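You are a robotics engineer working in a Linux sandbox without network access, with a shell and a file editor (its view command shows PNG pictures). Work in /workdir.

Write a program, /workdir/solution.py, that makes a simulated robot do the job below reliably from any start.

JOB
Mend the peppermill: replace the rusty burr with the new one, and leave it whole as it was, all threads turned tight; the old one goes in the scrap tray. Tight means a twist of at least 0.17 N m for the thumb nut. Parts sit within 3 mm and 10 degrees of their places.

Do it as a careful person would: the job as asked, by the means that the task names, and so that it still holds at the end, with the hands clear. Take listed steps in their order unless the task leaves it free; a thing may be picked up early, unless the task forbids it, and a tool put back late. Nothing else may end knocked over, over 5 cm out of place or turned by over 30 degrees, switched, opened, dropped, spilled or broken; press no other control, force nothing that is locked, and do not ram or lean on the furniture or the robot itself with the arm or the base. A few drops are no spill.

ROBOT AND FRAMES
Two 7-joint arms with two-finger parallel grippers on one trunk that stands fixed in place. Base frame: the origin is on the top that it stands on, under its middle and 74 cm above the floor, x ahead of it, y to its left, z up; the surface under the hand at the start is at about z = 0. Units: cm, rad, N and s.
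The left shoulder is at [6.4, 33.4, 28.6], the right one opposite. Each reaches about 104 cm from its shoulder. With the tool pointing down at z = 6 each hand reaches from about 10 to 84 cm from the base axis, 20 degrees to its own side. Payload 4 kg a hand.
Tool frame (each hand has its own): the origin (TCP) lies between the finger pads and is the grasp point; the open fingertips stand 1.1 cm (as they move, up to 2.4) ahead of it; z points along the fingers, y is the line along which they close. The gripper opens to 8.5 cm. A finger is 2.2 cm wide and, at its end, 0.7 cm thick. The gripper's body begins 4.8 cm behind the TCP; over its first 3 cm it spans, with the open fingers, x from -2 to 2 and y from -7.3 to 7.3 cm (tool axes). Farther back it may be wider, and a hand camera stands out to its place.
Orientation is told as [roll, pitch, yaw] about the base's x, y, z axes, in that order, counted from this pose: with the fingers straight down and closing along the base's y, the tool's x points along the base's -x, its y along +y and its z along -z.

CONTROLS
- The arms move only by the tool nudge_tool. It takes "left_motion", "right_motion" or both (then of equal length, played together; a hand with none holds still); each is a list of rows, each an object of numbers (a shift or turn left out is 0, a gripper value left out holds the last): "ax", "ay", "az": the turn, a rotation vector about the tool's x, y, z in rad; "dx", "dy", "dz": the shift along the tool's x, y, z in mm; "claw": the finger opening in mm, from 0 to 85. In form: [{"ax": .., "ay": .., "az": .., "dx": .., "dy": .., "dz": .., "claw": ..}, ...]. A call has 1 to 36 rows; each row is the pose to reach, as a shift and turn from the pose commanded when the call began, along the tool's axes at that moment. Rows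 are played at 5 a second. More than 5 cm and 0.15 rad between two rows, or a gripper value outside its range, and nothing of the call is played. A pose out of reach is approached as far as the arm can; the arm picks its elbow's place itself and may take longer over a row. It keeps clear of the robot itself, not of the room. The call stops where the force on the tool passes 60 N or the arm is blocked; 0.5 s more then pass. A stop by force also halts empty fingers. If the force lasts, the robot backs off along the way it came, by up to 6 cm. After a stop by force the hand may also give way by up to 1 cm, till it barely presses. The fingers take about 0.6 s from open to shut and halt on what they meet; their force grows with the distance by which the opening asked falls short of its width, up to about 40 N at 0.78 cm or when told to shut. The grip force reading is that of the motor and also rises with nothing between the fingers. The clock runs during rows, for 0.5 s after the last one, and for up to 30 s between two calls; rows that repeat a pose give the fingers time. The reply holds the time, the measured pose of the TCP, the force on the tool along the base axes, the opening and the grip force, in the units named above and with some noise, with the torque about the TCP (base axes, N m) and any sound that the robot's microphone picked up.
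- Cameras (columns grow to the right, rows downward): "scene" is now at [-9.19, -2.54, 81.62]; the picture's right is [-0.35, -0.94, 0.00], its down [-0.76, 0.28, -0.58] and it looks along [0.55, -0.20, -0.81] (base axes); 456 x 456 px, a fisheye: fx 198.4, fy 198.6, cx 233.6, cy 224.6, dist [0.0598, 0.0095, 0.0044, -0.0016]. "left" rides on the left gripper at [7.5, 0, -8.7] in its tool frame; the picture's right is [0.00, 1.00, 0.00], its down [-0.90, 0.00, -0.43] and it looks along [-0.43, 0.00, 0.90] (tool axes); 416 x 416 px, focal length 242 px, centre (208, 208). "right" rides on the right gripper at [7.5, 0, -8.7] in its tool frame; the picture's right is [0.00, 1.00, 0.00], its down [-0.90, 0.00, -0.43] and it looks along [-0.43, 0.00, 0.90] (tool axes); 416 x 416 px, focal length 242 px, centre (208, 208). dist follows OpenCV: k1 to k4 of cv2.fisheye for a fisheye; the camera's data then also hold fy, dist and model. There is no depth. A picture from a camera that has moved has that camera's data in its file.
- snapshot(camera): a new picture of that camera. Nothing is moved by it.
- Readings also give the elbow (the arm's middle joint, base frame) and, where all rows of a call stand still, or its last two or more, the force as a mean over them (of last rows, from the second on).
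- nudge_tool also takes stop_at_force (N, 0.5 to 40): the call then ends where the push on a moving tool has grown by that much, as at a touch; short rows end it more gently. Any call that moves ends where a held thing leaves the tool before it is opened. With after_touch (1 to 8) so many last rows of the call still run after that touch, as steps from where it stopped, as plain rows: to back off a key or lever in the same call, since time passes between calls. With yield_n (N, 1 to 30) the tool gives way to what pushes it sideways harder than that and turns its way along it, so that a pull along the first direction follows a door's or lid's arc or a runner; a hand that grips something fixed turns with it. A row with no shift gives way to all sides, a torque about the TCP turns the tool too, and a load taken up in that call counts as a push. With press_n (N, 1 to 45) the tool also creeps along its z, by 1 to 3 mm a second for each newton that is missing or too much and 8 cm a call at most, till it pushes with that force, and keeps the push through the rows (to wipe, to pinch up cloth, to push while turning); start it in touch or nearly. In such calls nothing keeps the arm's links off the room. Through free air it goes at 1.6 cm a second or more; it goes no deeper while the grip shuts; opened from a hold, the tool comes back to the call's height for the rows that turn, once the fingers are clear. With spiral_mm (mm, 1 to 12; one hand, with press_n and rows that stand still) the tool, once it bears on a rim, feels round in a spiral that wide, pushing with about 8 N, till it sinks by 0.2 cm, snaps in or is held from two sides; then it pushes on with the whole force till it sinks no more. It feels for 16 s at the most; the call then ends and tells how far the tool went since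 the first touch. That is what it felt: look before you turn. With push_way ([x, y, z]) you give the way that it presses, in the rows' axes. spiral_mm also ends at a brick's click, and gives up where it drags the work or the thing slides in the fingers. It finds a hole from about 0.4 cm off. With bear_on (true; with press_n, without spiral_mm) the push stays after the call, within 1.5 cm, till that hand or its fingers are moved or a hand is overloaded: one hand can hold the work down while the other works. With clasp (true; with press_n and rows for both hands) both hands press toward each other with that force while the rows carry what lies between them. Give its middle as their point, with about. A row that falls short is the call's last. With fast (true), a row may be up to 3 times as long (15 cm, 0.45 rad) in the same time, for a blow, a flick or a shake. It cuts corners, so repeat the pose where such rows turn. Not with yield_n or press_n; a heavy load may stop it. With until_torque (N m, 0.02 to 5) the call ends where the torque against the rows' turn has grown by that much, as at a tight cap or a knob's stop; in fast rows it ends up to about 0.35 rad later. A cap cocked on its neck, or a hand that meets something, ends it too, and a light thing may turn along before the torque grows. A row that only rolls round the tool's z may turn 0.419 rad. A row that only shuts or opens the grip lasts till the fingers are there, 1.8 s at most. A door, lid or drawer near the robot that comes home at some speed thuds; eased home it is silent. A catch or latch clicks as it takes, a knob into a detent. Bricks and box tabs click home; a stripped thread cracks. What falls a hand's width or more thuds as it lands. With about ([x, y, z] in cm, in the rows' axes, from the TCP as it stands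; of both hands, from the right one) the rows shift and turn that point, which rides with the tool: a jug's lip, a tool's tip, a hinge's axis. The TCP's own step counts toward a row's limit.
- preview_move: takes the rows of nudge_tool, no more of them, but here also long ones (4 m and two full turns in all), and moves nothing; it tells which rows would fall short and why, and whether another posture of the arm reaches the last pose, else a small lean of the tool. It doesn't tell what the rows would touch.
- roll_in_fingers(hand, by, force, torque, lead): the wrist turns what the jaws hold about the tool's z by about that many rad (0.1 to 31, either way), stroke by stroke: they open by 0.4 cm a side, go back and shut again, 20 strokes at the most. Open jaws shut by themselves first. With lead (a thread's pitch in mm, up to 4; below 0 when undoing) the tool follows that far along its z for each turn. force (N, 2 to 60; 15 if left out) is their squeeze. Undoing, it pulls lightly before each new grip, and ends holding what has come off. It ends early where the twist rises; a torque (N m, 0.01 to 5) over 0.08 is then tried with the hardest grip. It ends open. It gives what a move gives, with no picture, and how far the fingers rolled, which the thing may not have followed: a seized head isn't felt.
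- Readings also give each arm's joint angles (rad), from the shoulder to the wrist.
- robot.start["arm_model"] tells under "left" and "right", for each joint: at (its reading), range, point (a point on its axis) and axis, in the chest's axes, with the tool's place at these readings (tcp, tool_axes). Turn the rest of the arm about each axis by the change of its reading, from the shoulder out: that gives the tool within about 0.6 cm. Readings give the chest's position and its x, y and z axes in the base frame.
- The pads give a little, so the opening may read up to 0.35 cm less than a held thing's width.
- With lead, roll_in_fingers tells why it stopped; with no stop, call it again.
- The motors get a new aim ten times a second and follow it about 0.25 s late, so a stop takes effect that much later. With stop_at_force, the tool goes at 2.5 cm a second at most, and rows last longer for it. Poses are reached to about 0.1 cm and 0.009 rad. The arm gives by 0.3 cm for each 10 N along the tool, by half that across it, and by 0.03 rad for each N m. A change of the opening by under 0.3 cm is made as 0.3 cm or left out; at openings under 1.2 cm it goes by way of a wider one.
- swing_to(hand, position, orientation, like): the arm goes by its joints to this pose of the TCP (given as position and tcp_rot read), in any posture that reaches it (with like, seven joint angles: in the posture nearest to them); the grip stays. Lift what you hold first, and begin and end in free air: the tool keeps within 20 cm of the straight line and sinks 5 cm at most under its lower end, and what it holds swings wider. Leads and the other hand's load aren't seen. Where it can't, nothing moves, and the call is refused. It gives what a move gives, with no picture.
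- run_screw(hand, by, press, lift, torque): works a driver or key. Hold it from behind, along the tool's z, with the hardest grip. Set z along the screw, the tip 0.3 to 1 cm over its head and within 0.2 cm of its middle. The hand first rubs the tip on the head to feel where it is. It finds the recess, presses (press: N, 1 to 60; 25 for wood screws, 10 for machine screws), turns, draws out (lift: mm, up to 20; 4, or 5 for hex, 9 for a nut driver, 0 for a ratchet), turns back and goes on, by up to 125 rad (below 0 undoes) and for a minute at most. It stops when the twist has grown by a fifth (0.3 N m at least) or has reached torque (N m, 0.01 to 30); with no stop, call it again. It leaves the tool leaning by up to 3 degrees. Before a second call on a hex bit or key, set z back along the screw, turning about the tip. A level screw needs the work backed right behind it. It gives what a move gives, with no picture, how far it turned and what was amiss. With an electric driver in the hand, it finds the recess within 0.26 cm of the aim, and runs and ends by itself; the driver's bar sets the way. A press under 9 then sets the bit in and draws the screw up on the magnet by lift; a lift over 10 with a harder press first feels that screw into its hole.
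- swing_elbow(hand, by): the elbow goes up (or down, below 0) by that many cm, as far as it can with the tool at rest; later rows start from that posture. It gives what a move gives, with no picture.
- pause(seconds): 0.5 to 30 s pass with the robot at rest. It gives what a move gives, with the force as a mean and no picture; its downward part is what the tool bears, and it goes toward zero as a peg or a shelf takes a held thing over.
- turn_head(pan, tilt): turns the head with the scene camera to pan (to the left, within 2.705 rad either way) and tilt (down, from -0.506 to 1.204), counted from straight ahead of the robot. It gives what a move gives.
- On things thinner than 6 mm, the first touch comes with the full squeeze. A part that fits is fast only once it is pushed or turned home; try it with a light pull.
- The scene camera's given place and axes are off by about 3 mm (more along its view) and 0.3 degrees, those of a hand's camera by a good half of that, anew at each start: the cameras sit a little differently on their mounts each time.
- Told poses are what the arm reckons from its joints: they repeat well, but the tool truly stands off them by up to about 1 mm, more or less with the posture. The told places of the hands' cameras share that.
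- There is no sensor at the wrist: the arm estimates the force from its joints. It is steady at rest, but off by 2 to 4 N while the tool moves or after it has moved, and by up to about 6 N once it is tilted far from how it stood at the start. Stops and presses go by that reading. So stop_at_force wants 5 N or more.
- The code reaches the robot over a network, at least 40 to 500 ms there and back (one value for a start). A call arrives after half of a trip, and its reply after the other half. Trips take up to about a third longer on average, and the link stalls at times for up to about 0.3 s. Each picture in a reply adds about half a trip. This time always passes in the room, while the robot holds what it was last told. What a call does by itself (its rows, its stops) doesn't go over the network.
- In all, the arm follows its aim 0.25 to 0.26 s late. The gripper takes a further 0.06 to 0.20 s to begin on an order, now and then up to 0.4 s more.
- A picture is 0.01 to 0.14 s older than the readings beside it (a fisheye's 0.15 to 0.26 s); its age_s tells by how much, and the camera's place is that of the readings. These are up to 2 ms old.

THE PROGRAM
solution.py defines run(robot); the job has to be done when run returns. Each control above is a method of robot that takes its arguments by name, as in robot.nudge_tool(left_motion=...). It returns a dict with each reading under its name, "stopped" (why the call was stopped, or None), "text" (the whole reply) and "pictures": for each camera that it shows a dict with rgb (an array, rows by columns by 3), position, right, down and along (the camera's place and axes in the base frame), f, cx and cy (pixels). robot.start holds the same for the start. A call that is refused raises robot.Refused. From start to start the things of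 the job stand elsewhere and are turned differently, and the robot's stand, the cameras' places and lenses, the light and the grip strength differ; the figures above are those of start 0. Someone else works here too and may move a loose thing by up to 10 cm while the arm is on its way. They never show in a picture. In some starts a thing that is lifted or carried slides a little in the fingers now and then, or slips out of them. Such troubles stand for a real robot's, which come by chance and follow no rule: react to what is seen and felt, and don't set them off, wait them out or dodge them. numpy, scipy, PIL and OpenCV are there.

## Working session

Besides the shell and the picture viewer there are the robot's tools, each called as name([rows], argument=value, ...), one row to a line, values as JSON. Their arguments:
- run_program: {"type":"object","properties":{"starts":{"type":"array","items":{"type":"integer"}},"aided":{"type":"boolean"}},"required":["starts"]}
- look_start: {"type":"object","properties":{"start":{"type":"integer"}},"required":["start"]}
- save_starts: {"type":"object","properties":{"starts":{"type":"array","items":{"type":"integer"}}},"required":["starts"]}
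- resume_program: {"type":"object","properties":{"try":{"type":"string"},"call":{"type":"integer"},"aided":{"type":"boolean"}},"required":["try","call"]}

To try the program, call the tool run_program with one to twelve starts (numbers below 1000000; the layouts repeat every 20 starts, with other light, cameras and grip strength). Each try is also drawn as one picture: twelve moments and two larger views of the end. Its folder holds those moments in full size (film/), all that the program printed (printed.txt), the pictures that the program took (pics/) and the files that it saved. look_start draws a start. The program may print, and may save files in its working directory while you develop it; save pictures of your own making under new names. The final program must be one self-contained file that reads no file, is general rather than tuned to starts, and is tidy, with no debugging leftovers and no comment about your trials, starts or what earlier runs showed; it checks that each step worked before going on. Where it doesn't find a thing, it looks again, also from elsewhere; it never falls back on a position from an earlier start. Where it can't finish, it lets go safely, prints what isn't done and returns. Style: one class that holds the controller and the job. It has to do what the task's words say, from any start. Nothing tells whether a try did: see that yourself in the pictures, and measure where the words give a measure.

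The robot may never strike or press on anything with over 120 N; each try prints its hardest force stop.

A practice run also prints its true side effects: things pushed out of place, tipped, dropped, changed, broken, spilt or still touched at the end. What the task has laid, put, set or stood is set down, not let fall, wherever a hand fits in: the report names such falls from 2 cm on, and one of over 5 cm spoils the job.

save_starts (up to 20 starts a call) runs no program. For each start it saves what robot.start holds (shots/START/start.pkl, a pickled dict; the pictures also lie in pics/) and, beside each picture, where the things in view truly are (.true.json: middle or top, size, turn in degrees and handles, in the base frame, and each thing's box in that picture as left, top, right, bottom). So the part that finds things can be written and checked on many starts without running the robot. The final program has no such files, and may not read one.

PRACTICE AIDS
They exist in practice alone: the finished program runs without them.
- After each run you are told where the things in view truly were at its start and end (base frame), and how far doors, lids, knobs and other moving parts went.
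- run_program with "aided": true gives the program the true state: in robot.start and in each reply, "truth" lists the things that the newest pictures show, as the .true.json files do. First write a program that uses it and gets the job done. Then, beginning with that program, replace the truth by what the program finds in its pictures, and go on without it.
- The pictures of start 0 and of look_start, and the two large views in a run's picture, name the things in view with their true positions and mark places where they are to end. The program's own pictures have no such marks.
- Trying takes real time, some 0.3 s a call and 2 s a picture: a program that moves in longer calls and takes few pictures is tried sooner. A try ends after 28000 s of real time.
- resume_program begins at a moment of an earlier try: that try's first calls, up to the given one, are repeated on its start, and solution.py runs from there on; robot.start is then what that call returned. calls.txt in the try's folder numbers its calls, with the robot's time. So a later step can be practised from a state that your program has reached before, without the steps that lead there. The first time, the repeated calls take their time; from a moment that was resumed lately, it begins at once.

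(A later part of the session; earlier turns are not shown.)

```bash
cd /workdir; ls; wc -l core.py dev.py; cat build.sh; sed -n 1,330p core.py
```

```text
ba.py
build.sh
c1.py
c2.py
core.py
core_v1.py
dev.py
dl.sh
ds.py
e1.py
ed.py
ev.sh
ex1.py
ex2.py
ex3.py
ex4.py
k0.py
k1.py
kin.py
lg.sh
lib.py
lk.py
mont.py
o2.py
off.py
ov.py
p1.py
p10.py
p11.py
p12.py
p13.py
p2.py
p3.py
p4.py
p5.py
p6.py
p7.py
p8.py
p9.py
pics
q1.py
q2.py
q3.py
q4.py
q5.py
q6.py
q7.py
q8.py
rp.py
runs
shots
sim.py
solution.py
start0
v
vis.py
 1221 core.py
  166 dev.py
 1387 total
cat core.py dev.py > solution.py && python3 -c "import ast;ast.parse(open('solution.py').read())" && python3 -m pyflakes solution.py 2>/dev/null
"""Mend the peppermill: take it apart, swap its burr and build it up again."""
import itertools
import math
from collections import namedtuple

import cv2
import numpy as np
from scipy import ndimage
from scipy.spatial.transform import Rotation

# Lengths are in cm. A tool pose is (x, y, z, yaw, tilt); a thing's pose is (x, y, z, yaw) of its underside.
SIDE = {'left': 1, 'right': -1}
SHOULDER = np.array([6.0, 33.0, 28.6])
TOOL_LENGTH = 31.0
UPPER_ARM, FOREARM = 42.1, 31.4
WRIST_RANGE = (26.0, 72.8)
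WIDE = 8.5

# seat: the underside's height on the mill; slack: how much higher it may seem in a picture; grip: the TCP's height over
# the underside; back: how far the TCP stands short of the part's axis; claw: the opening to come down with; width: the
# opening that holds it.
BURR = dict(seat=8.7, slack=0.35, grip=2.65, back=0.55, tilt=0.55, claw=4.1, width=3.25, radius=1.7, height=2.7)
PARTS = {
    'nut': dict(seat=19.7, slack=0.3, grip=2.8, back=0, tilt=0, claw=4.2, width=2.45, radius=1.3, height=2.2),
    'crank': dict(seat=18.5, slack=0.7, grip=2.5, back=0, tilt=0, claw=3.6, width=1.9, radius=1.4, height=3.7),
    'cover': dict(seat=15.4, slack=0.45, grip=2.55, back=0, tilt=0, claw=7.4, width=5.55, radius=2.8, height=3.0),
    'barrel': dict(seat=8.0, slack=0.35, grip=8.4, back=0, tilt=0, claw=7.4, width=5.3, radius=2.7, height=8.0),
    'old burr': BURR,
    'new burr': BURR,
}
STEPS = ([(name, 'table') for name in ('nut', 'crank', 'cover', 'barrel')] + [('old burr', 'tray')]
         + [(name, 'mill') for name in ('new burr', 'barrel', 'cover', 'crank', 'nut')])
SHAFT_TOP = 20.6
TRAY_FLOOR = 0.4
KNOB_REACH = 7.5
PITCH = 0.1
THREAD = 6 * math.tau
FIRST_TURN = 2.0
STROKE = 4.8

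# An upright solid: a rectangle with these half sides, turned by yaw and grown by radius. The robot's stand is some.
Solid = namedtuple('Solid', 'x y radius bottom top half yaw', defaults=((0, 0), 0))
STAND = ([Solid(0, 0, 4.8, 0, 9), Solid(-2, 0, 3, 8, 12.5, (7, 0)), Solid(6, 33, 5.5, 0, 35), Solid(6, -33, 5.5, 0, 35)]
         + [Solid(-2 - 0.21 * (z - 6), 0, 2.7, z, z + 8) for z in range(10, 66, 8)])


def lathe(*profile, x=0.0):
    """Points on a turned shape, from pairs (radius, height)."""
    angles = np.arange(24) * math.tau / 24
    return np.array([(x + r * math.cos(a), r * math.sin(a), z) for r, z in profile for a in angles])


def block(back, front, half, *heights):
    return np.array(list(itertools.product((back, front), (-half, half), heights)), float)


# What things look like: convex lumps, each with the stuff whose colour it shows, if that is telling.
BURR_BODY = lathe((1.68, 0), (1.68, 0.9), (0.9, 2.7))
COLUMN = (lathe((2.98, 3.15), (2.69, 8)), 'brass')
FLANGE = (lathe((4.19, 2.5), (4.19, 2.6)), 'brass')
LOOKS = {
    'nut': [(lathe((1.22, 1.35), (1.03, 1.7), (0.55, 2.05), (0.1, 2.2)), 'brass'), (lathe((1.15, 0), (1.2, 1.35)), None)],
    'crank': [(lathe((0.53, 1.0), (0.85, 2.15), (0.87, 3.1), (0.47, 3.7), x=KNOB_REACH), 'rust'),
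              (block(-0.29, 0.29, 0.29, 1.24), None), (block(-0.91, 0.91, 0.91, 0, 1.23), 'brass'),
              (block(0.95, 7.9, 0.57, 0.7, 0.75), 'brass')],
    'cover': [(lathe((0.45, 3.01)), None),
              (lathe((2.1, 0), (2.81, 1.0), (2.76, 1.46), (2.57, 1.9), (1.7, 2.6), (0.6, 3.0)), 'brass')],
    'barrel': [(lathe((2.25, 8.01)), None), (lathe((2.75, 0), (2.7, 7.95), (2.6, 8)), 'brass')],
    'old burr': [(lathe((0.46, 2.72)), None), (lathe((0.9, 2.71)), None), (BURR_BODY, 'rust')],
    'new burr': [(lathe((0.46, 2.72)), None), (lathe((0.9, 2.71)), 'steel'), (BURR_BODY, None)],
    'mill': [COLUMN, FLANGE, (block(-5.93, 5.93, 5.93, 0.4, 1.97), 'plinth')],
    'tray': [(np.vstack([block(-5, 5, 4.4, 0, 2.2), block(-4.4, 4.4, 5, 0, 2.2)]), 'red')],
}

# How well a thing at a pose matches the edges and the colours of so many pictures.
Fit = namedtuple('Fit', 'pose edges colours views')

# Where the hands look from: (x, y to their own side, the wrist's twist).
SURVEY = ((50, 30, 0.6), (32, 24, math.pi))
SECOND_SURVEY = ((62, 16, 2.0), (62, 16, 4.3), (36, 44, 4.3), (36, 44, 2.0))
AROUND = np.array([(0, 18), (0, -18), (18, 0), (-18, 0)])
TABLE_MIDDLE = (45.0, 0.0)
VIEW_HEIGHT = 31.5

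# The map of the table top, and the height given to whatever unknown thing stands on it.
CELL = 0.4
CORNER = np.array([-26.0, -72.0])
CELLS = (330, 360)
OBSTACLE_HEIGHT = 27.5


class MillMender:
    def __init__(self, robot):
        self.robot = robot
        self.state = robot.start
        self.aim, self.yaw, self.claw = {}, {}, {}
        for hand in SIDE:
            self.claw[hand] = self.state[hand + '_gripper_width']
            self.resync(hand)
        self.things = {}
        self.held = None
        self.lens_shift = {}
        self.ground = np.dstack([CORNER + CELL * np.stack(np.indices(CELLS), -1), np.zeros(CELLS)])
        self.tally = {key: np.zeros(CELLS, np.float32) for key in ('pale', 'wood', 'grain', 'grain squared')}
        self.maps = None
        self.charted = []
        self.hand = None
        self.engaged = THREAD
        self.tight = True
        self.blocked = []
        self.steps = list(STEPS)

    # ---------------------------------------------------------------- poses

    @staticmethod
    def axes(poses):
        """The tool's axes, as columns, for one pose or many."""
        poses = np.asarray(poses, float)
        c, s, ct, st = np.cos(poses[..., 3]), np.sin(poses[..., 3]), np.cos(poses[..., 4]), np.sin(poses[..., 4])
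        return np.stack([np.stack([-ct * c, -s, st * c], -1), np.stack([-ct * s, c, st * s], -1),
                         np.stack([-st, 0 * c, -ct], -1)], -2)

    def wrist(self, hand, poses):
        """From the shoulder to the wrist."""
        poses = np.asarray(poses, float)
        return poses[..., :3] - TOOL_LENGTH * self.axes(poses)[..., 2] - SHOULDER * [1, SIDE[hand], 1]

    def bearing(self, hand, poses):
        arm = self.wrist(hand, poses)
        return np.arctan2(arm[..., 1], arm[..., 0])

    def unwind(self, hand, pose):
        """The same pose, its yaw counted so that the last joint stays within its travel."""
        pose = np.array(pose, float)
        bearing = self.bearing(hand, pose)
        pose[3] = bearing + (pose[3] - bearing) % math.tau
        return pose

    def measured(self, hand):
        turn = Rotation.from_euler('xyz', self.state[hand + '_tcp_rot']).as_matrix()
        return np.array(self.state[hand + '_position'], float), turn * [-1, 1, -1]

    def resync(self, hand):
        """Takes the measured pose as the commanded one; the last joint tells how far the wrist is wound."""
        self.aim[hand], self.yaw[hand] = self.measured(hand), 0.0
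        wound = SIDE[hand] * self.state[hand + '_joint angles'][6]
        self.yaw[hand] = self.bearing(hand, self.pose(hand)) + math.pi - wound
        self.yaw[hand] = self.pose(hand)[3]

    def pose(self, hand):
        place, frame = self.aim[hand]
        yaw = self.yaw[hand] + math.remainder(math.atan2(-frame[0, 1], frame[1, 1]) - self.yaw[hand], math.tau)
        return np.array([*place, yaw, math.atan2(-frame[2, 0], -frame[2, 2])])

    @staticmethod
    def raised(pose, by):
        return np.asarray(pose, float) + [0, 0, by, 0, 0]

    # ---------------------------------------------------------------- moving

    def call(self, control, **arguments):
        self.state = getattr(self.robot, control)(**arguments)
        return self.state

    def rows(self, hand, poses, claw=None):
        place, frame = self.aim[hand]
        shifts = 10 * (poses[:, :3] - place) @ frame
        turns = Rotation.from_matrix(frame.T @ self.axes(poses)).as_rotvec()
        rows = [dict(zip(('dx', 'dy', 'dz', 'ax', 'ay', 'az'), map(float, (*shift, *turn))))
                for shift, turn in zip(shifts, turns)]
        return rows if claw is None else [dict(row, claw=10 * claw) for row in rows]

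    def move(self, hand, goal, step=4.0, claw=None, **options):
        """Goes straight to a pose; tells whether it got there without a stop."""
        start, goal = self.pose(hand), np.asarray(goal, float)
        length = np.linalg.norm(goal[:3] - start[:3])
        turn = math.hypot(*(goal[3:] - start[3:]))
        count = max(1, math.ceil(max(length / step, turn / 0.13)))
        poses = np.linspace(start, goal, count + 1)[1:]
        if claw is not None:
            self.claw[hand] = claw
        for chunk in np.array_split(poses, math.ceil(count / (22 if turn > 2.8 else 36))):
            reply = self.call('nudge_tool', **{hand + '_motion': self.rows(hand, chunk, claw)}, **options)
            place, frame = self.measured(hand)
            end = chunk[-1]
            on_line = "on the row's line" in (reply['stopped'] or '')
            if on_line:
                share = (place - start[:3]) @ (goal[:3] - start[:3]) / max(length, 1e-6) ** 2
                end = start + share * (goal - start)
            self.aim[hand], self.yaw[hand] = (end[:3], self.axes(end)), end[3]
            astray = (np.linalg.norm(place - end[:3]) > 0.5
                      or Rotation.from_matrix(frame.T @ self.axes(end)).magnitude() > 0.05)
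            if astray or reply['stopped'] and not on_line:
                self.resync(hand)
            if astray or reply['stopped']:
                return False
        return True

    def set_claw(self, hand, opening):
        self.claw[hand] = opening
        self.call('nudge_tool', **{hand + '_motion': [{'claw': 10 * opening}]})
        return self.state[hand + '_gripper_width']

    def in_reach(self, hand, way):
        """Asks the robot whether the arm can follow these poses from where it is."""
        way = np.array([self.pose(hand), *way])
        legs = [np.linspace(a, b, 2 + int(abs(b[3] - a[3]) / 1.5))[1:]
                for a, b in zip(way, way[1:]) if not np.allclose(a, b)]
        if not legs:
            return True
        try:
            reply = self.robot.preview_move(**{hand + '_motion': self.rows(hand, np.vstack(legs))})
        except self.robot.Refused:
            return False
        self.why = reply['text']
        return 'fall short' not in reply['text']

    # ---------------------------------------------------------------- planning

    def solids(self, name):
        x, y, z, yaw = self.things[name]
        if name == 'mill':
            return [Solid(x, y, 0.2, 0, 1.8, (6, 6), yaw), Solid(x, y, 3.0, 0, 8.7), Solid(x, y, 0.5, 0, SHAFT_TOP)]
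        if name == 'tray':
            return [Solid(x, y, 0.6, 0, 2.2, (4.5, 4.5), yaw)]
        if name == 'crank':
            dx, dy = KNOB_REACH * math.cos(yaw), KNOB_REACH * math.sin(yaw)
            return [Solid(x + dx / 2, y + dy / 2, 1.2, z, z + 1.2, (KNOB_REACH / 2, 0), yaw),
                    Solid(x + dx, y + dy, 1.2, z, z + 3.7)]
        return [Solid(x, y, PARTS[name]['radius'], z, z + PARTS[name]['height'])]

    @staticmethod
    def beside(solid, points):
        """How far points lie outside a solid, seen from above."""
        dx, dy, c, s = points[..., 0] - solid.x, points[..., 1] - solid.y, math.cos(solid.yaw), math.sin(solid.yaw)
        return np.hypot(np.maximum(np.abs(c * dx + s * dy) - solid.half[0], 0),
                        np.maximum(np.abs(c * dy - s * dx) - solid.half[1], 0)) - solid.radius

    def table_maps(self):
        """For each cell, the distance to the nearest unknown thing, and to the edge of the bare table top.

        The top is where the wood's grain falls on itself from all sides; the floor beyond it shifts.
        """
        if self.maps is None:
            pale, wood, grain = (self.tally[key] for key in ('pale', 'wood', 'grain'))
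            agreement = (cv2.GaussianBlur(grain ** 2 - self.tally['grain squared'], (0, 0), 4)
                         / np.maximum(cv2.GaussianBlur(wood * (wood - 1), (0, 0), 4), 0.3))
            bare = (agreement > 0.15 + 0.5 / np.maximum(wood, 1)) & (wood >= 2)
            solid = ~bare & (pale >= 2) & (pale > wood)
            for known in STAND + [known for name in self.things for known in self.solids(name)]:
                solid &= self.beside(known, self.ground) > 1.5
            disc = cv2.getStructuringElement(cv2.MORPH_ELLIPSE, (13, 13))
            solid = cv2.morphologyEx(solid.astype(np.uint8), cv2.MORPH_CLOSE, disc)
            solid = cv2.morphologyEx(solid, cv2.MORPH_OPEN, disc, iterations=1)
            bare = cv2.morphologyEx(bare.astype(np.uint8), cv2.MORPH_OPEN, disc)
            bare = cv2.morphologyEx(bare, cv2.MORPH_CLOSE, disc) & (1 - solid)
            self.maps = [CELL * np.minimum(cv2.distanceTransform(mask, cv2.DIST_L2, 5), 99) for mask in (1 - solid, bare)]
        return self.maps

    def on_map(self, index, points):
        cells = np.moveaxis((np.asarray(points)[..., :2] - CORNER) / CELL, -1, 0)
        return ndimage.map_coordinates(self.table_maps()[index], cells, order=1, mode='nearest')

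    def hand_spheres(self, claw, load):
        """The hand and what it holds, as spheres (x, y, z, radius) in the tool's frame."""
        spheres = [(0, 0, z, 4.2) for z in (-9, -12.5, -16, -20, -24, -28, -32)] + [(8.2, 0, -9.7, 2.8)]
        for side in (1, -1):
            spheres += [(0, side * (claw / 2 + 0.2), 1.0, 1.2), (0, side * (claw / 2 + 1.0), -1.5, 1.6),
                        (0, side * (claw / 2 + 1.3), -4.3, 1.9), (0, side * 4.8, -7, 2.3),
                        (5.6, side * 2.2, -15, 3.2)]
        if load:
            part = PARTS[load['name']]
            spheres += [(0, 0, depth, part['radius']) for depth in
                        np.arange(part['grip'] - 0.6 * part['radius'], -1, -2.0)]
            if load['name'] == 'crank':
                spheres += [(-r * math.cos(load['turn']), 0, 1.3, 1.3) for r in (2.5, 5, KNOB_REACH)]
        return np.array(spheres)

    def clearance(self, poses, claw, load=None, ignore=()):
        """How far the hand stays from everything, for each pose."""
        poses = np.asarray(poses, float)
        spheres = self.hand_spheres(claw, load)
        points = poses[..., None, :3] + np.einsum('...ij,sj->...si', self.axes(poses), spheres[:, :3])
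        gap = np.hypot(self.on_map(0, points), np.maximum(points[..., 2] - OBSTACLE_HEIGHT, 0))
        skip = {*ignore, load and load['name']}
        solids = STAND + [solid for name in self.things if name not in skip for solid in self.solids(name)]
        for solid in solids:
            over = np.maximum(points[..., 2] - solid.top, solid.bottom - points[..., 2])
            gap = np.minimum(gap, np.hypot(np.maximum(self.beside(solid, points), 0), np.maximum(over, 0)))
        return (gap - spheres[:, 3]).min(-1)

    def overreach(self, hand, poses):
        span = np.linalg.norm(self.wrist(hand, poses), axis=-1)
        return np.maximum(0, np.maximum(WRIST_RANGE[0] - span, span - WRIST_RANGE[1]))

    def strain(self, hand, poses):
        """0 for an easy pose, more near the ends of the wrist's travel or beyond the arm's range."""
        poses = np.asarray(poses, float)
        arm, bearing = self.wrist(hand, poses), self.bearing(hand, poses)
        span = np.linalg.norm(arm, axis=-1)
        slope = np.arcsin(arm[..., 2] / span) - np.arccos(
            np.clip((FOREARM ** 2 + span ** 2 - UPPER_ARM ** 2) / (2 * FOREARM * span), -1, 1))
        forearm = np.stack([np.cos(slope) * np.cos(bearing), np.cos(slope) * np.sin(bearing), np.sin(slope)], -1)
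        bend = np.arccos(np.clip((forearm * self.axes(poses)[..., 2]).sum(-1), -1, 1))
        twist = np.abs(poses[..., 3] - bearing - math.pi)
        return 8 * np.maximum(twist - 2.3, 0) + 30 * np.maximum(bend - 1.8, 0) + 20 * self.overreach(hand, poses)

    def ways(self, hand, start, goals, claw, load=None):
        """Clear ways (up, across, down) from a pose to any of the goals (pose, cost), the cheapest first."""
        levels = (8, 14, 20, 27, 33, 39)
        ways, costs, owners = [], [], []
        for index, (goal, cost) in enumerate(goals):
            across = goal[:2] - start[:2]
            aside = np.array([-across[1], across[0]]) / max(np.linalg.norm(across), 1e-6)
            for rise, fall, swerve in itertools.product(
                    [start[2]] + [z for z in levels if z > start[2] + 2],
                    [goal[2]] + [z for z in levels if z > goal[2] + 2], (0, 12, -12, 24, -24)):
                up, over = self.raised(start, rise - start[2]), self.raised(goal, fall - goal[2])
                for share, height in ((0.5, (rise + fall) / 2), (0.5, max(rise, fall)), (0, rise), (1, fall)):
                    middle = up + share * (over - up)
                    middle[:3] = [*((up + over)[:2] / 2 + swerve * aside), height]
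                    ways.append([start, up, middle, over, goal])
                    costs.append(cost)
                    owners.append(index)
        if not ways:
            return
        ways = np.array(ways)
        legs = np.diff(ways, axis=1)
        effort = np.maximum(np.linalg.norm(legs[..., :3], axis=-1) / 20, np.abs(legs[..., 3]) / 0.9)
        costs = np.array(costs) + (effort + 0.4 * (effort > 0)).sum(1) + self.strain(hand, ways[:, 1:4]).sum(1) / 3
```

```bash
cd /workdir; sed -n 330,780p core.py
```

```text
        costs = np.array(costs) + (effort + 0.4 * (effort > 0)).sum(1) + self.strain(hand, ways[:, 1:4]).sum(1) / 3
        beyond = self.overreach(hand, ways).max(1) > self.overreach(hand, start)
        order = [i for i in np.argsort(costs) if not beyond[i]]
        for margin in (3.0, 1.2):
            for first in range(0, len(order), 60):
                batch = order[first:first + 60]
                track = ways[batch, :-1, None] + legs[batch, :, None] * np.linspace(0, 1, 12)[:, None]
                track = track.reshape(len(batch), -1, 5)
                gaps = self.clearance(track, claw, load)
                need = np.minimum(margin, np.minimum(gaps[:, 0], gaps[:, -1]) - 0.15)
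                for i in itertools.compress(batch, gaps.min(1) > need):
                    yield owners[i], ways[i, 1:]

    def find_way(self, hand, goals, claw, load=None, lead=()):
        """A way that is clear and in reach. Goals are (poses to run through, cost); lead is a way that comes first."""
        start = lead[-1] if len(lead) else self.pose(hand)
        goals = sorted(goals, key=lambda goal: goal[1] + abs(goal[0][0][3] - start[3]) / 0.9)
        for first in range(0, min(len(goals), 32), 4):
            group = goals[first:first + 4]
            tries = [0] * len(group)
            for index, way in self.ways(hand, start, [(poses[0], cost) for poses, cost in group], claw, load):
                if tries[index] == 3:
                    continue
                poses = group[index][0]
                if self.in_reach(hand, [*lead, *way, *poses[1:]]):
                    return list(way), poses
                self.log('   refused', np.round(way[-1], 1), self.why[:170])
                tries[index] += 1
                if min(tries) == 3:
                    break
        return None

    def follow(self, hand, way):
        """Runs through a way's poses; tells whether it got to the end."""
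        way = [self.pose(hand), *way]
        corners = [b for a, b, c in zip(way, way[1:], way[2:]) if not np.allclose(b, (a + c) / 2, atol=0.01)]
        for pose in [*corners, way[-1]]:
            if not np.allclose(pose, self.pose(hand), atol=0.01) and not self.move(hand, pose):
                return False
        return True

    def lift_elbow(self, hand):
        """Keeps the elbow well up, where the arm is out of everything's way."""
        arm = self.wrist(hand, self.pose(hand))
        span = np.linalg.norm(arm)
        spread = math.acos(np.clip((UPPER_ARM ** 2 + span ** 2 - FOREARM ** 2) / (2 * UPPER_ARM * span), -1, 1))
        sag = SHOULDER[2] + UPPER_ARM * math.sin(math.asin(arm[2] / span) + spread) - self.state[hand + '_elbow'][2]
        if sag > 7:
            self.call('swing_elbow', hand=hand, by=float(sag - 1))

    def go_to(self, hand, poses):
        """Brings the hand to the handiest of these poses; tells whether it got to one."""
        load = self.held if hand == self.hand else None
        claw = self.state[hand + '_gripper_width']
        poses = [self.unwind(hand, pose) for pose in poses]
        found = self.find_way(hand, [goal for pose in poses for goal in self.goal(hand, [pose], claw, load)], claw, load)
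        return bool(found) and self.follow(hand, found[0])

    def park(self, hand):
        side = SIDE[hand]
        self.go_to(hand, [(30, side * 48, 40, yaw, 0) for yaw in np.arange(0, math.tau, math.pi / 4)])

    # ---------------------------------------------------------------- pictures

    @staticmethod
    def project(view, points):
        """Pixels (column, row) and depths of points; points behind the camera land far outside."""
        local = (np.asarray(points, float) - view['position']) @ view['frame']
        depth = local[..., 2]
        flat = local[..., :2] / np.maximum(depth, 1e-3)[..., None]
        if 'dist' in view:
            radius = np.maximum(np.linalg.norm(flat, axis=-1, keepdims=True), 1e-9)
            angle = np.arctan(radius)
            flat = flat / radius * angle * (1 + sum(k * angle ** (2 * i + 2) for i, k in enumerate(view['dist'])))
        pixels = flat * [view['f'], view.get('fy', view['f'])] + [view['cx'] - 0.5, view['cy'] - 0.5]
        return np.where(depth[..., None] > 1, pixels, -1e3), depth

    @staticmethod
    def sample(image, pixels, outside=0.0):
        return cv2.remap(image, pixels.astype(np.float32), None, cv2.INTER_LINEAR, borderValue=(outside,) * 4)

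    def fingers(self, hand):
        """The corners of a hand's two fingers; they reach further as they close."""
        (place, frame), width = self.measured(hand), self.state[hand + '_gripper_width']
        tip, pad = np.interp(width, (2.4, 5.5, WIDE), (2.4, 2.0, 1.15)), width / 2 - 0.1
        corners = np.array([(x, y, z) for x in (-1.2, 1.2) for y, z in ((pad, tip), (pad + 1.1, tip), (pad, -2), (pad + 4, -2))])
        return [place + corners * [1, side, 1] @ frame.T for side in (1, -1)]

    def digest(self, camera, picture):
        """Sorts a picture's colours, finds its edges and adds it to the map."""
        view = dict(picture, camera=camera, frame=np.array([picture[k] for k in ('right', 'down', 'along')]).T)
        view['position'] = picture['position'] + view['frame'] @ self.lens_shift.get(camera, np.zeros(3))
        view['screens'] = [self.outline(view, finger) for finger in self.fingers(camera)] if camera in SIDE else []
        log = np.log(cv2.GaussianBlur(picture['rgb'].astype(np.float32), (0, 0), 0.7) + 4)
        red, yellow, light = log[..., 0] - log[..., 1], log[..., 1] - log[..., 2], log.mean(-1)
        warm, hue = red + yellow, red - 0.7 * yellow
        lit = light > math.log(42)
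        woody = lit & (warm > 0.47) & (warm < 1.1) & (np.abs(hue) < 0.11)
        wood = [np.median(x[woody]) for x in (warm, hue, light)] if woody.sum() > 3000 else [0.7, 0.0, 4.7]
        warm, hue, light = (x - float(middle) for x, middle in zip((warm, hue, light), wood))

        def ramp(value, low, high):
            return np.clip((value - low) / (high - low), 0, 1)

        grey, rust = ramp(warm, -0.2, -0.35), ramp(hue, 0.1, 0.2) * ramp(hue, 0.58, 0.45)
        view.update(warm=warm, light=light, brass=ramp(0.35 * warm - hue, 0.1, 0.25), rust=rust,
                    steel=grey * ramp(light, -0.4, -0.1),
                    red=ramp(hue, 0.35, 0.5),
                    plinth=np.maximum(grey, rust) * ramp(light, 0.6, 0.3),
                    ground=np.maximum(ramp(np.abs(warm), 0.3, 0.18) * ramp(np.abs(hue), 0.13, 0.07), ramp(hue, 0.35, 0.5)))
        tones = np.sqrt(cv2.GaussianBlur(picture['rgb'].astype(np.float32), (0, 0), 0.7) + 4) / 5
        tones = np.dstack([tones.mean(-1), 2 * (tones[..., 1] - tones[..., 2]), 3 * (tones[..., 0] - tones[..., 1])])
        slope = cv2.Scharr(tones, -1, 1, 0, scale=1 / 32) + 1j * cv2.Scharr(tones, -1, 0, 1, scale=1 / 32)
        size = np.linalg.norm(slope, axis=-1)
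        edge = (slope ** 2).sum(-1) / ((size + 1e-4) * (size + 0.1))
        view['edge'] = np.dstack([edge.real, edge.imag]).astype(np.float32)
        if camera in SIDE and not self.held and view['position'][2] > 28 and all(
                np.linalg.norm(view['position'] - place) > 6 for place in self.charted):
            self.charted.append(view['position'])
            self.chart(view, lit)
        return view

    @staticmethod
    def placed(points, poses):
        """A thing's points in the room, for one pose of it or many."""
        poses = np.asarray(poses, float)[..., None, :]
        c, s = np.cos(poses[..., 3]), np.sin(poses[..., 3])
        x, y, z = points.T
        return np.stack([c * x - s * y + poses[..., 0], s * x + c * y + poses[..., 1], z + poses[..., 2]], -1)

    def outline(self, view, points):
        """The convex outline of points in a picture: its corners' numbers and pixels, and its sides' outward normals."""
        pixels, depth = self.project(view, points)
        order = cv2.convexHull(pixels.astype(np.float32), returnPoints=False)[:, 0]
        if depth.min() < 2 or len(order) < 3:
            return None
        sides = np.roll(pixels[order], -1, 0) - pixels[order]
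        return order, pixels[order], sides[:, ::-1] * [1, -1] / (np.linalg.norm(sides, axis=1)[:, None] + 1e-9)

    def in_sight(self, view, points, screens, margin=1.0):
        """Which points lie within a picture and outside these outlines."""
        pixels = self.project(view, points)[0]
        keep = ((pixels > 1) & (pixels < len(view['rgb']) - 2)).all(1)
        for _, corners, normals in screens:
            keep &= (pixels @ normals.T - (corners * normals).sum(1)).max(1) > margin
        return keep

    def screened(self, view, name):
        """A picture with the outlines of the other things that may hide a thing in it."""
        mill = {'mill', *self.mounted()}
        others = set(self.things) - {'tray'} - (mill if name in mill else {name})
        outlines = (self.outline(view, self.placed(lump, self.things[other])) for other in others for lump, _ in LOOKS[other])
        return dict(view, screens=[*view['screens'], *filter(None, outlines)])

    def probes(self, view, lumps, pose):
        """Where a thing at a pose shows its edges and its colours.

        Gives points in the thing's frame: those of its edges with their directions, those that show each stuff,
        and those just outside it.
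        """
        edges, directions, inside, around = [np.zeros((0, 3))], [[]], {}, [np.zeros((0, 3))]
        across = self.placed(view['frame'].T[:2], [0, 0, 0, -pose[3]])
        screens = list(view['screens'])
        for lump, stuff in sorted(lumps, key=lambda item: -item[0][:, 2].max()):
            outline = self.outline(view, self.placed(lump, pose))
            if not outline:
                continue
            order, corners, normals = outline
            run = np.append(0, np.cumsum(np.linalg.norm(np.roll(corners, -1, 0) - corners, axis=1)))
            marks = np.linspace(0, run[-1], int(np.clip(run[-1] / 3, 8, 60)), endpoint=False)
            rim = np.stack([np.interp(marks, run, column) for column in lump[[*order, order[0]]].T], -1)
            outward = normals[np.searchsorted(run, marks, 'right') - 1]
            keep = self.in_sight(view, self.placed(rim, pose), screens)
            edges.append(rim[keep])
            directions.append(np.arctan2(outward[keep, 1], outward[keep, 0]))
            if stuff:
                points = np.vstack([rim - 0.22 * outward @ across, (rim + rim.mean(0))[::2] / 2])[::2]
                points = points[self.in_sight(view, self.placed(points, pose), screens, 0.3)]
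                inside[stuff] = np.vstack([inside.get(stuff, points[:0]), points])
            around.append((rim + 0.5 * outward @ across)[::2])
            screens.append(outline)
        around = np.vstack(around)
        return np.vstack(edges), np.concatenate(directions), inside, around[self.in_sight(view, self.placed(around, pose), screens)]

    def read(self, view, key, points, poses):
        return self.sample(view[key], self.project(view, self.placed(points, poses))[0])

    def edge_fit(self, view, probes, poses):
        """How well a thing's edges fall on a picture's, from 0 to 1, for each pose."""
        edges, directions = probes[:2]
        if len(edges) < 8:
            return np.zeros(len(poses))
        expected = np.stack([np.cos(2 * directions), np.sin(2 * directions)], -1)
        return (self.read(view, 'edge', edges, poses) * expected).sum(-1).mean(-1)

    def colour_fit(self, view, probes, poses):
        """How well a picture shows a thing's colours on it and not round it, from 0 to 1, for each pose."""
        inside, around = {stuff: points for stuff, points in probes[2].items() if len(points)}, probes[3]
        if not inside or len(around) < 4:
            return np.zeros(len(poses))
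        shown = np.prod([self.read(view, stuff, points, poses).mean(-1) for stuff, points in inside.items()], 0)
        spilt = np.max([self.read(view, stuff, around, poses).mean(-1) for stuff in inside], 0)
        return shown ** (1 / len(inside)) * (1 - spilt) * (0.15 + 0.85 * self.read(view, 'ground', around, poses).mean(-1))

    def refine(self, views, lumps, pose, freedoms):
        """Shifts a pose by up to each of its freedoms till the thing's edges fit the pictures best; and how well."""
        pose, freedoms = np.array(pose, float), np.array(freedoms, float)
        count = {1: 12, 2: 8, 3: 6, 4: 3}[len(freedoms)]
        while np.abs(freedoms[:, :3]).max() > 0.04 or np.abs(freedoms[:, 3]).max() > 0.006:
            poses = pose + np.array(list(itertools.product(np.linspace(-1, 1, 2 * count + 1), repeat=len(freedoms)))) @ freedoms
            scores = np.mean([self.edge_fit(view, self.probes(view, lumps, pose), poses) for view in views], 0)
            pose, freedoms, count = poses[scores.argmax()], freedoms * 1.5 / count, min(count, 4)
        return pose, scores.max()

    def hunt(self, views, lumps, centre, reach, turns=(0.0,), step=0.4):
        """Poses within reach of a centre at which the pictures show a thing's colours, the likeliest first."""
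        tile = np.array([(x, y, 0, 0) for x, y in itertools.product(step * np.arange(-12, 13), repeat=2)])
        offsets = 25 * step * np.arange(-round(reach / step / 25), round(reach / step / 25) + 1)
        found = []
        for x, y, turn in itertools.product(centre[0] + offsets, centre[1] + offsets, turns):
            pose = np.array([x, y, 0, turn])
            poses, total, weight = pose + tile, np.zeros(len(tile)), np.full(len(tile), 0.6)
            for view in views:
                seen = self.in_sight(view, poses[:, :3] + [0, 0, 1.5], view['screens'])
                if seen.any():
                    probes = self.probes(dict(view, screens=[]), lumps, poses[seen].mean(0))
                    total, weight = total + self.colour_fit(view, probes, poses) * seen, weight + seen
            scores = total / weight
            found += [(scores[i], poses[i]) for i in np.argsort(-scores)[:30] if scores[i] > 0.06]
        best = []
        for _, pose in sorted(found, key=lambda item: -item[0]):
            if all(np.linalg.norm((pose - other)[:2]) > 2.5 for other in best):
                best.append(pose)
        return best[:8]

    def chart(self, view, lit):
        """Lays a picture on the table's plane and adds it to the map."""
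        pixels = self.project(view, self.ground)[0]
        warm, light = (self.sample(view[key], pixels, 9.0) for key in ('warm', 'light'))
        lit = self.sample(lit.astype(np.float32), pixels) > 0.9
        wood = cv2.erode(((np.abs(warm) < 0.27) & (np.abs(light) < 0.7)).astype(np.float32), np.ones((3, 3)))

        def smooth(image, sigma):
            return cv2.GaussianBlur(image * wood, (0, 0), sigma) / np.maximum(cv2.GaussianBlur(wood, (0, 0), sigma), 1e-3)

        grain = smooth(light, 0.7) - smooth(light, 2.5)
        grain *= wood / np.sqrt(smooth(grain ** 2, 5) + 1e-5)
        for key, image in (('pale', lit & (warm < -0.27)), ('wood', wood), ('grain', grain), ('grain squared', grain ** 2)):
            self.tally[key] += image
        self.maps = None

    def look(self, hand):
        self.holding()
        return self.digest(hand, self.robot.snapshot(camera=hand)['pictures'][hand])

    def survey(self, spots):
        """Looks over the table with both hands, each from these spots on its own side."""
        views = []
        for hand in sorted(SIDE, key=lambda h: -SIDE[h] * self.pose(h)[1]):
            unwound = self.pose(hand)[3] - self.bearing(hand, self.pose(hand)) < math.pi
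            for x, y, twist in spots:
                spot = np.array([x, SIDE[hand] * y, 38, 0, 0], float)
                spot[3] = self.bearing(hand, spot) + (twist if unwound else math.tau - twist)
                if self.go_to(hand, [spot]):
                    views.append(self.look(hand))
        return views

    # ---------------------------------------------------------------- finding things

    def on_mill(self, name):
        return self.things[name][2] > 5 and np.linalg.norm(self.things[name][:2] - self.things['mill'][:2]) < 2

    def in_tray(self, place):
        return 'tray' in self.things and self.beside(self.solids('tray')[0]._replace(half=(3, 3)), np.asarray(place)) < 0

    def mounted(self, but=None):
        return [name for name in PARTS if name in self.things and self.on_mill(name)
                and name not in (but, self.held and self.held['name'])]

    def mill_lumps(self, names):
        """The mill's lumps with these parts on it."""
        lumps = list(LOOKS['mill'])
        for name in names:
            turn = self.things[name][3] - self.things['mill'][3]
            lumps += [(self.placed(lump, [0, 0, self.things[name][2], turn]), stuff) for lump, stuff in LOOKS[name]]
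        return lumps

    def note(self, name, pose):
        """Notes where a thing is; the parts on the mill go with it."""
        for part in self.mounted() if name == 'mill' else ():
            self.things[part] = self.things[part] + pose - self.things['mill']
        self.things[name] = np.array(pose, float)

    def lumps(self, name):
        return self.mill_lumps(self.mounted()) if name == 'mill' else LOOKS[name]

    def fit(self, name, views, pose, rough=False):
        """Fits a standing thing to the pictures that show it."""
        lumps, large = self.lumps(name), name not in PARTS
        pose = np.array([*pose[:2], TRAY_FLOOR if not large and self.in_tray(pose) else 0, pose[3]])
        views = [view for view in views if len(self.probes(view, lumps, pose)[0]) > 20]
        if not views:
            return Fit(pose, 0.0, 0.0, 0)
        if large and rough:
            pose = self.refine(views, lumps, pose, [[3, 0, 0, 0], [0, 3, 0, 0], [0, 0, 0, 0.8]])[0]
        turn = [[0, 0, 0, 0.06 if large else 0.25]] * (large or name == 'crank')
        pose, edges = self.refine(views, lumps, pose, [[0.8, 0, 0, 0], [0, 0.8, 0, 0]] + turn)
        colours = np.mean([self.colour_fit(view, self.probes(view, lumps, pose), pose[None]) for view in views])
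        self.log('  fit', name, np.round(pose, 2), len(views), round(edges, 2), round(colours, 2))
        return Fit(pose, 0.0 if self.taken(name, pose) else edges, colours, len(views))

    def track(self, name, view):
        """Finds a standing thing again close to where it was; tells whether it is there."""
        fit = self.fit(name, [self.screened(view, name)], self.things[name])
        found = fit.edges > (0.44 if name == 'crank' else 0.35)
        if found:
            self.note(name, fit.pose)
        return found

    def locate(self, name, views, place, reach):
        """Finds a standing thing within reach of a place, in two pictures at least; tells whether it did."""
        views = [self.screened(view, name) for view in views]
        turns = np.arange(0, math.tau, 0.3) if name == 'crank' else [self.things[name][3]]
        step, least = {'mill': (0.8, 0.27), 'tray': (0.8, 0.45)}.get(name, (0.4, 0.38))
        fits = [self.fit(name, views, pose, rough=True) for pose in self.hunt(views, self.lumps(name), place, reach, turns, step)]
        fits = [fit for fit in fits if fit.views >= 2 and fit.edges > least and fit.colours > 0.06]
        if fits:
            self.note(name, max(fits, key=lambda fit: fit.edges ** 2 * fit.colours).pose)
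        return bool(fits)

    def taken(self, name, pose):
        """Whether another thing is known to stand at this place."""
        return name in PARTS and any(self.beside(solid, pose) < 0.5 for other in self.things if other not in (name, 'tray')
                                     for solid in self.solids(other) if solid.bottom < 1)

    def locate_mounted(self, name, view):
        """Finds how a part sits on the mill; tells whether it is there at all."""
        mill, below = self.things['mill'], self.mounted(but=name)
        turn = self.things[name][3] if name == 'crank' else mill[3]
        freedoms = [[0, 0, 0.9, 0]] + [[0, 0, 0, 0.3]] * (name == 'crank')
        pose, score = self.refine([view], LOOKS[name], [*mill[:2], PARTS[name]['seat'] + 0.4, turn], freedoms)
        if pose[2] < PARTS[name]['seat'] + PARTS[name]['slack']:
            pose[2] = PARTS[name]['seat']
        self.things[name] = pose

        def evidence(names):
            probes = self.probes(view, self.mill_lumps(names), mill)
            return (self.edge_fit(view, probes, mill[None])[0] - 0.25) * len(probes[0])

        self.log('  mounted?', name, np.round([pose[2], score, evidence(below + [name]), evidence(below)], 2))
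        return score > 0.26 and evidence(below + [name]) > evidence(below)

    def spot(self, name):
        """Looks for a part from where the hand is; tells whether it is about where it should be."""
        view = self.look(self.hand)
        if self.on_mill(name):
            return self.track('mill', view) and self.locate_mounted(name, view)
        return self.track(name, view)

    def circle(self, place):
        """Pictures of a place from above, from one side after the other."""
        over = np.array([*place[:2], VIEW_HEIGHT, 0, 0])
        yaws = self.bearing(self.hand, over) + np.arange(math.pi / 4, math.tau, math.pi / 2)
        for yaw in yaws if self.yaw[self.hand] < yaws.mean() else yaws[::-1]:
            if self.go_to(self.hand, [over + [0, 0, 0, yaw, 0]]):
                yield self.look(self.hand)

    def look_about(self, name):
        """Looks from more and more places till a standing thing is found, first from over where it was."""
        for place in [self.things[name][:2], self.things['mill'][:2], *self.things['mill'][:2] + AROUND]:
            views = []
            for view in self.circle(place):
                views.append(view)
                if len(views) > 1 and self.locate(name, views, place, 20):
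                    return
        raise RuntimeError(f'the {name} is not to be found standing anywhere')

    def search(self, name):
        """Finds a part again that has moved or fallen: on the mill, if it was over that, or else on the table."""
        self.set_claw(self.hand, WIDE)
        self.call('pause', seconds=1.0)
        if np.linalg.norm((self.things[name] - self.things['mill'])[:2]) < 4:
            self.things[name] = self.things['mill'] + [0, 0, PARTS[name]['seat'], 0]
            for view in itertools.islice(self.circle(self.things['mill']), 2):
                if not self.track('mill', view):
                    self.look_about('mill')
                elif self.locate_mounted(name, view):
                    return
        self.things[name][2] = 0
        self.look_about(name)

    def calibrate(self, views):
        """Finds the mill's place and the camera's true seat on the hand, from pictures all round the mill."""
        lumps = self.mill_lumps(self.mounted())
        rows, places, yaws = [np.c_[np.zeros((3, 2)), 0.3 * np.eye(3)]], [np.zeros(3)], []
        for view in views:
            pose = self.refine([view], lumps, self.things['mill'], [[0.8, 0, 0, 0], [0, 0.8, 0, 0], [0, 0, 0, 0.04]])[0]
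            sight = pose[:3] + [0, 0, 16] - view['position']
            freedoms = [[0.1, 0, 0, 0], [0, 0.1, 0, 0], [0, 0, 0, 0.015], [*0.5 * sight / sight[2], 0]]
            pose, score = self.refine([view], lumps, pose, freedoms)
            if score > 0.33:
                rows.append(np.c_[np.eye(3, 2), -view['frame']])
                places.append(pose[:3])
                yaws.append(pose[3])
        if len(yaws) < 2:
            raise RuntimeError('the mill cannot be seen well from two sides')
        solution = np.linalg.lstsq(np.vstack(rows), np.concatenate(places), rcond=None)[0]
        self.log('CAL', np.round(solution, 2), np.round(np.degrees(yaws), 1), np.round(np.abs(np.vstack(rows) @ solution - np.concatenate(places)).max(), 2))
        self.note('mill', np.array([*solution[:2], 0, np.mean(yaws)]))
        self.lens_shift[self.hand] = solution[2:]

    def find_things(self):
        """Finds the mill, the tray and the new burr, and gives the job to the hand on the mill's side."""
        views = [self.digest(hand, self.robot.start['pictures'][hand]) for hand in SIDE] + self.survey(SURVEY)
        self.things['mill'] = np.array([*TABLE_MIDDLE, 0, 0])
        for name in ('old burr', 'barrel', 'cover', 'nut'):
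            self.things[name] = self.things['mill'] + [0, 0, PARTS[name]['seat'], 0]
        if not (self.locate('mill', views, TABLE_MIDDLE, 60) or self.locate('mill', self.survey(SECOND_SURVEY), TABLE_MIDDLE, 60)):
            raise RuntimeError('the mill is not to be found')
        self.hand, other = sorted(SIDE, key=lambda hand: SIDE[hand] * (10 - self.things['mill'][1]))
        self.park(other)
        close = list(self.circle(self.things['mill']))
        if not self.locate('mill', close, self.things['mill'], 10):
            raise RuntimeError('the mill is not to be found')
        # The mill's yaw is counted along its crank.
        mill, seat = self.things['mill'], PARTS['crank']['seat']
        quarters = [self.refine(close, LOOKS['crank'], mill + [0, 0, seat, turn], [[0, 0, 0, 0.25]])[1]
                    for turn in np.arange(4) * math.pi / 2]
        self.note('mill', mill + [0, 0, 0, np.argmax(quarters) * math.pi / 2])
        self.things['crank'] = self.things['mill'] + [0, 0, seat, 0]
        self.calibrate(close)
        for name in ('tray', 'new burr'):
            self.things[name] = self.things['mill'].copy()
            if not self.locate(name, views + close, self.things['mill'], 55):
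                self.look_about(name)

    def find_room(self):
        """Looks over the table round the mill until it is known to have good room for the parts."""
        for place in self.things['mill'][:2] + AROUND:
            if sum(cost < 6 for _, cost in self.free_spots(self.hand, 'cover')) < 12:
                list(self.circle(place))

    # ---------------------------------------------------------------- where to grip and where to put

    def tool_pose(self, hand, where, yaw, tilt, offset):
        """The pose that has a part, held at this offset in the tool's frame, at a place."""
        pose = np.array([0, 0, 0, yaw, tilt], float)
        pose[:3] = where[:3] - self.axes(pose) @ offset
        return self.unwind(hand, pose)

    def grip_pose(self, hand, name, where, yaw):
```

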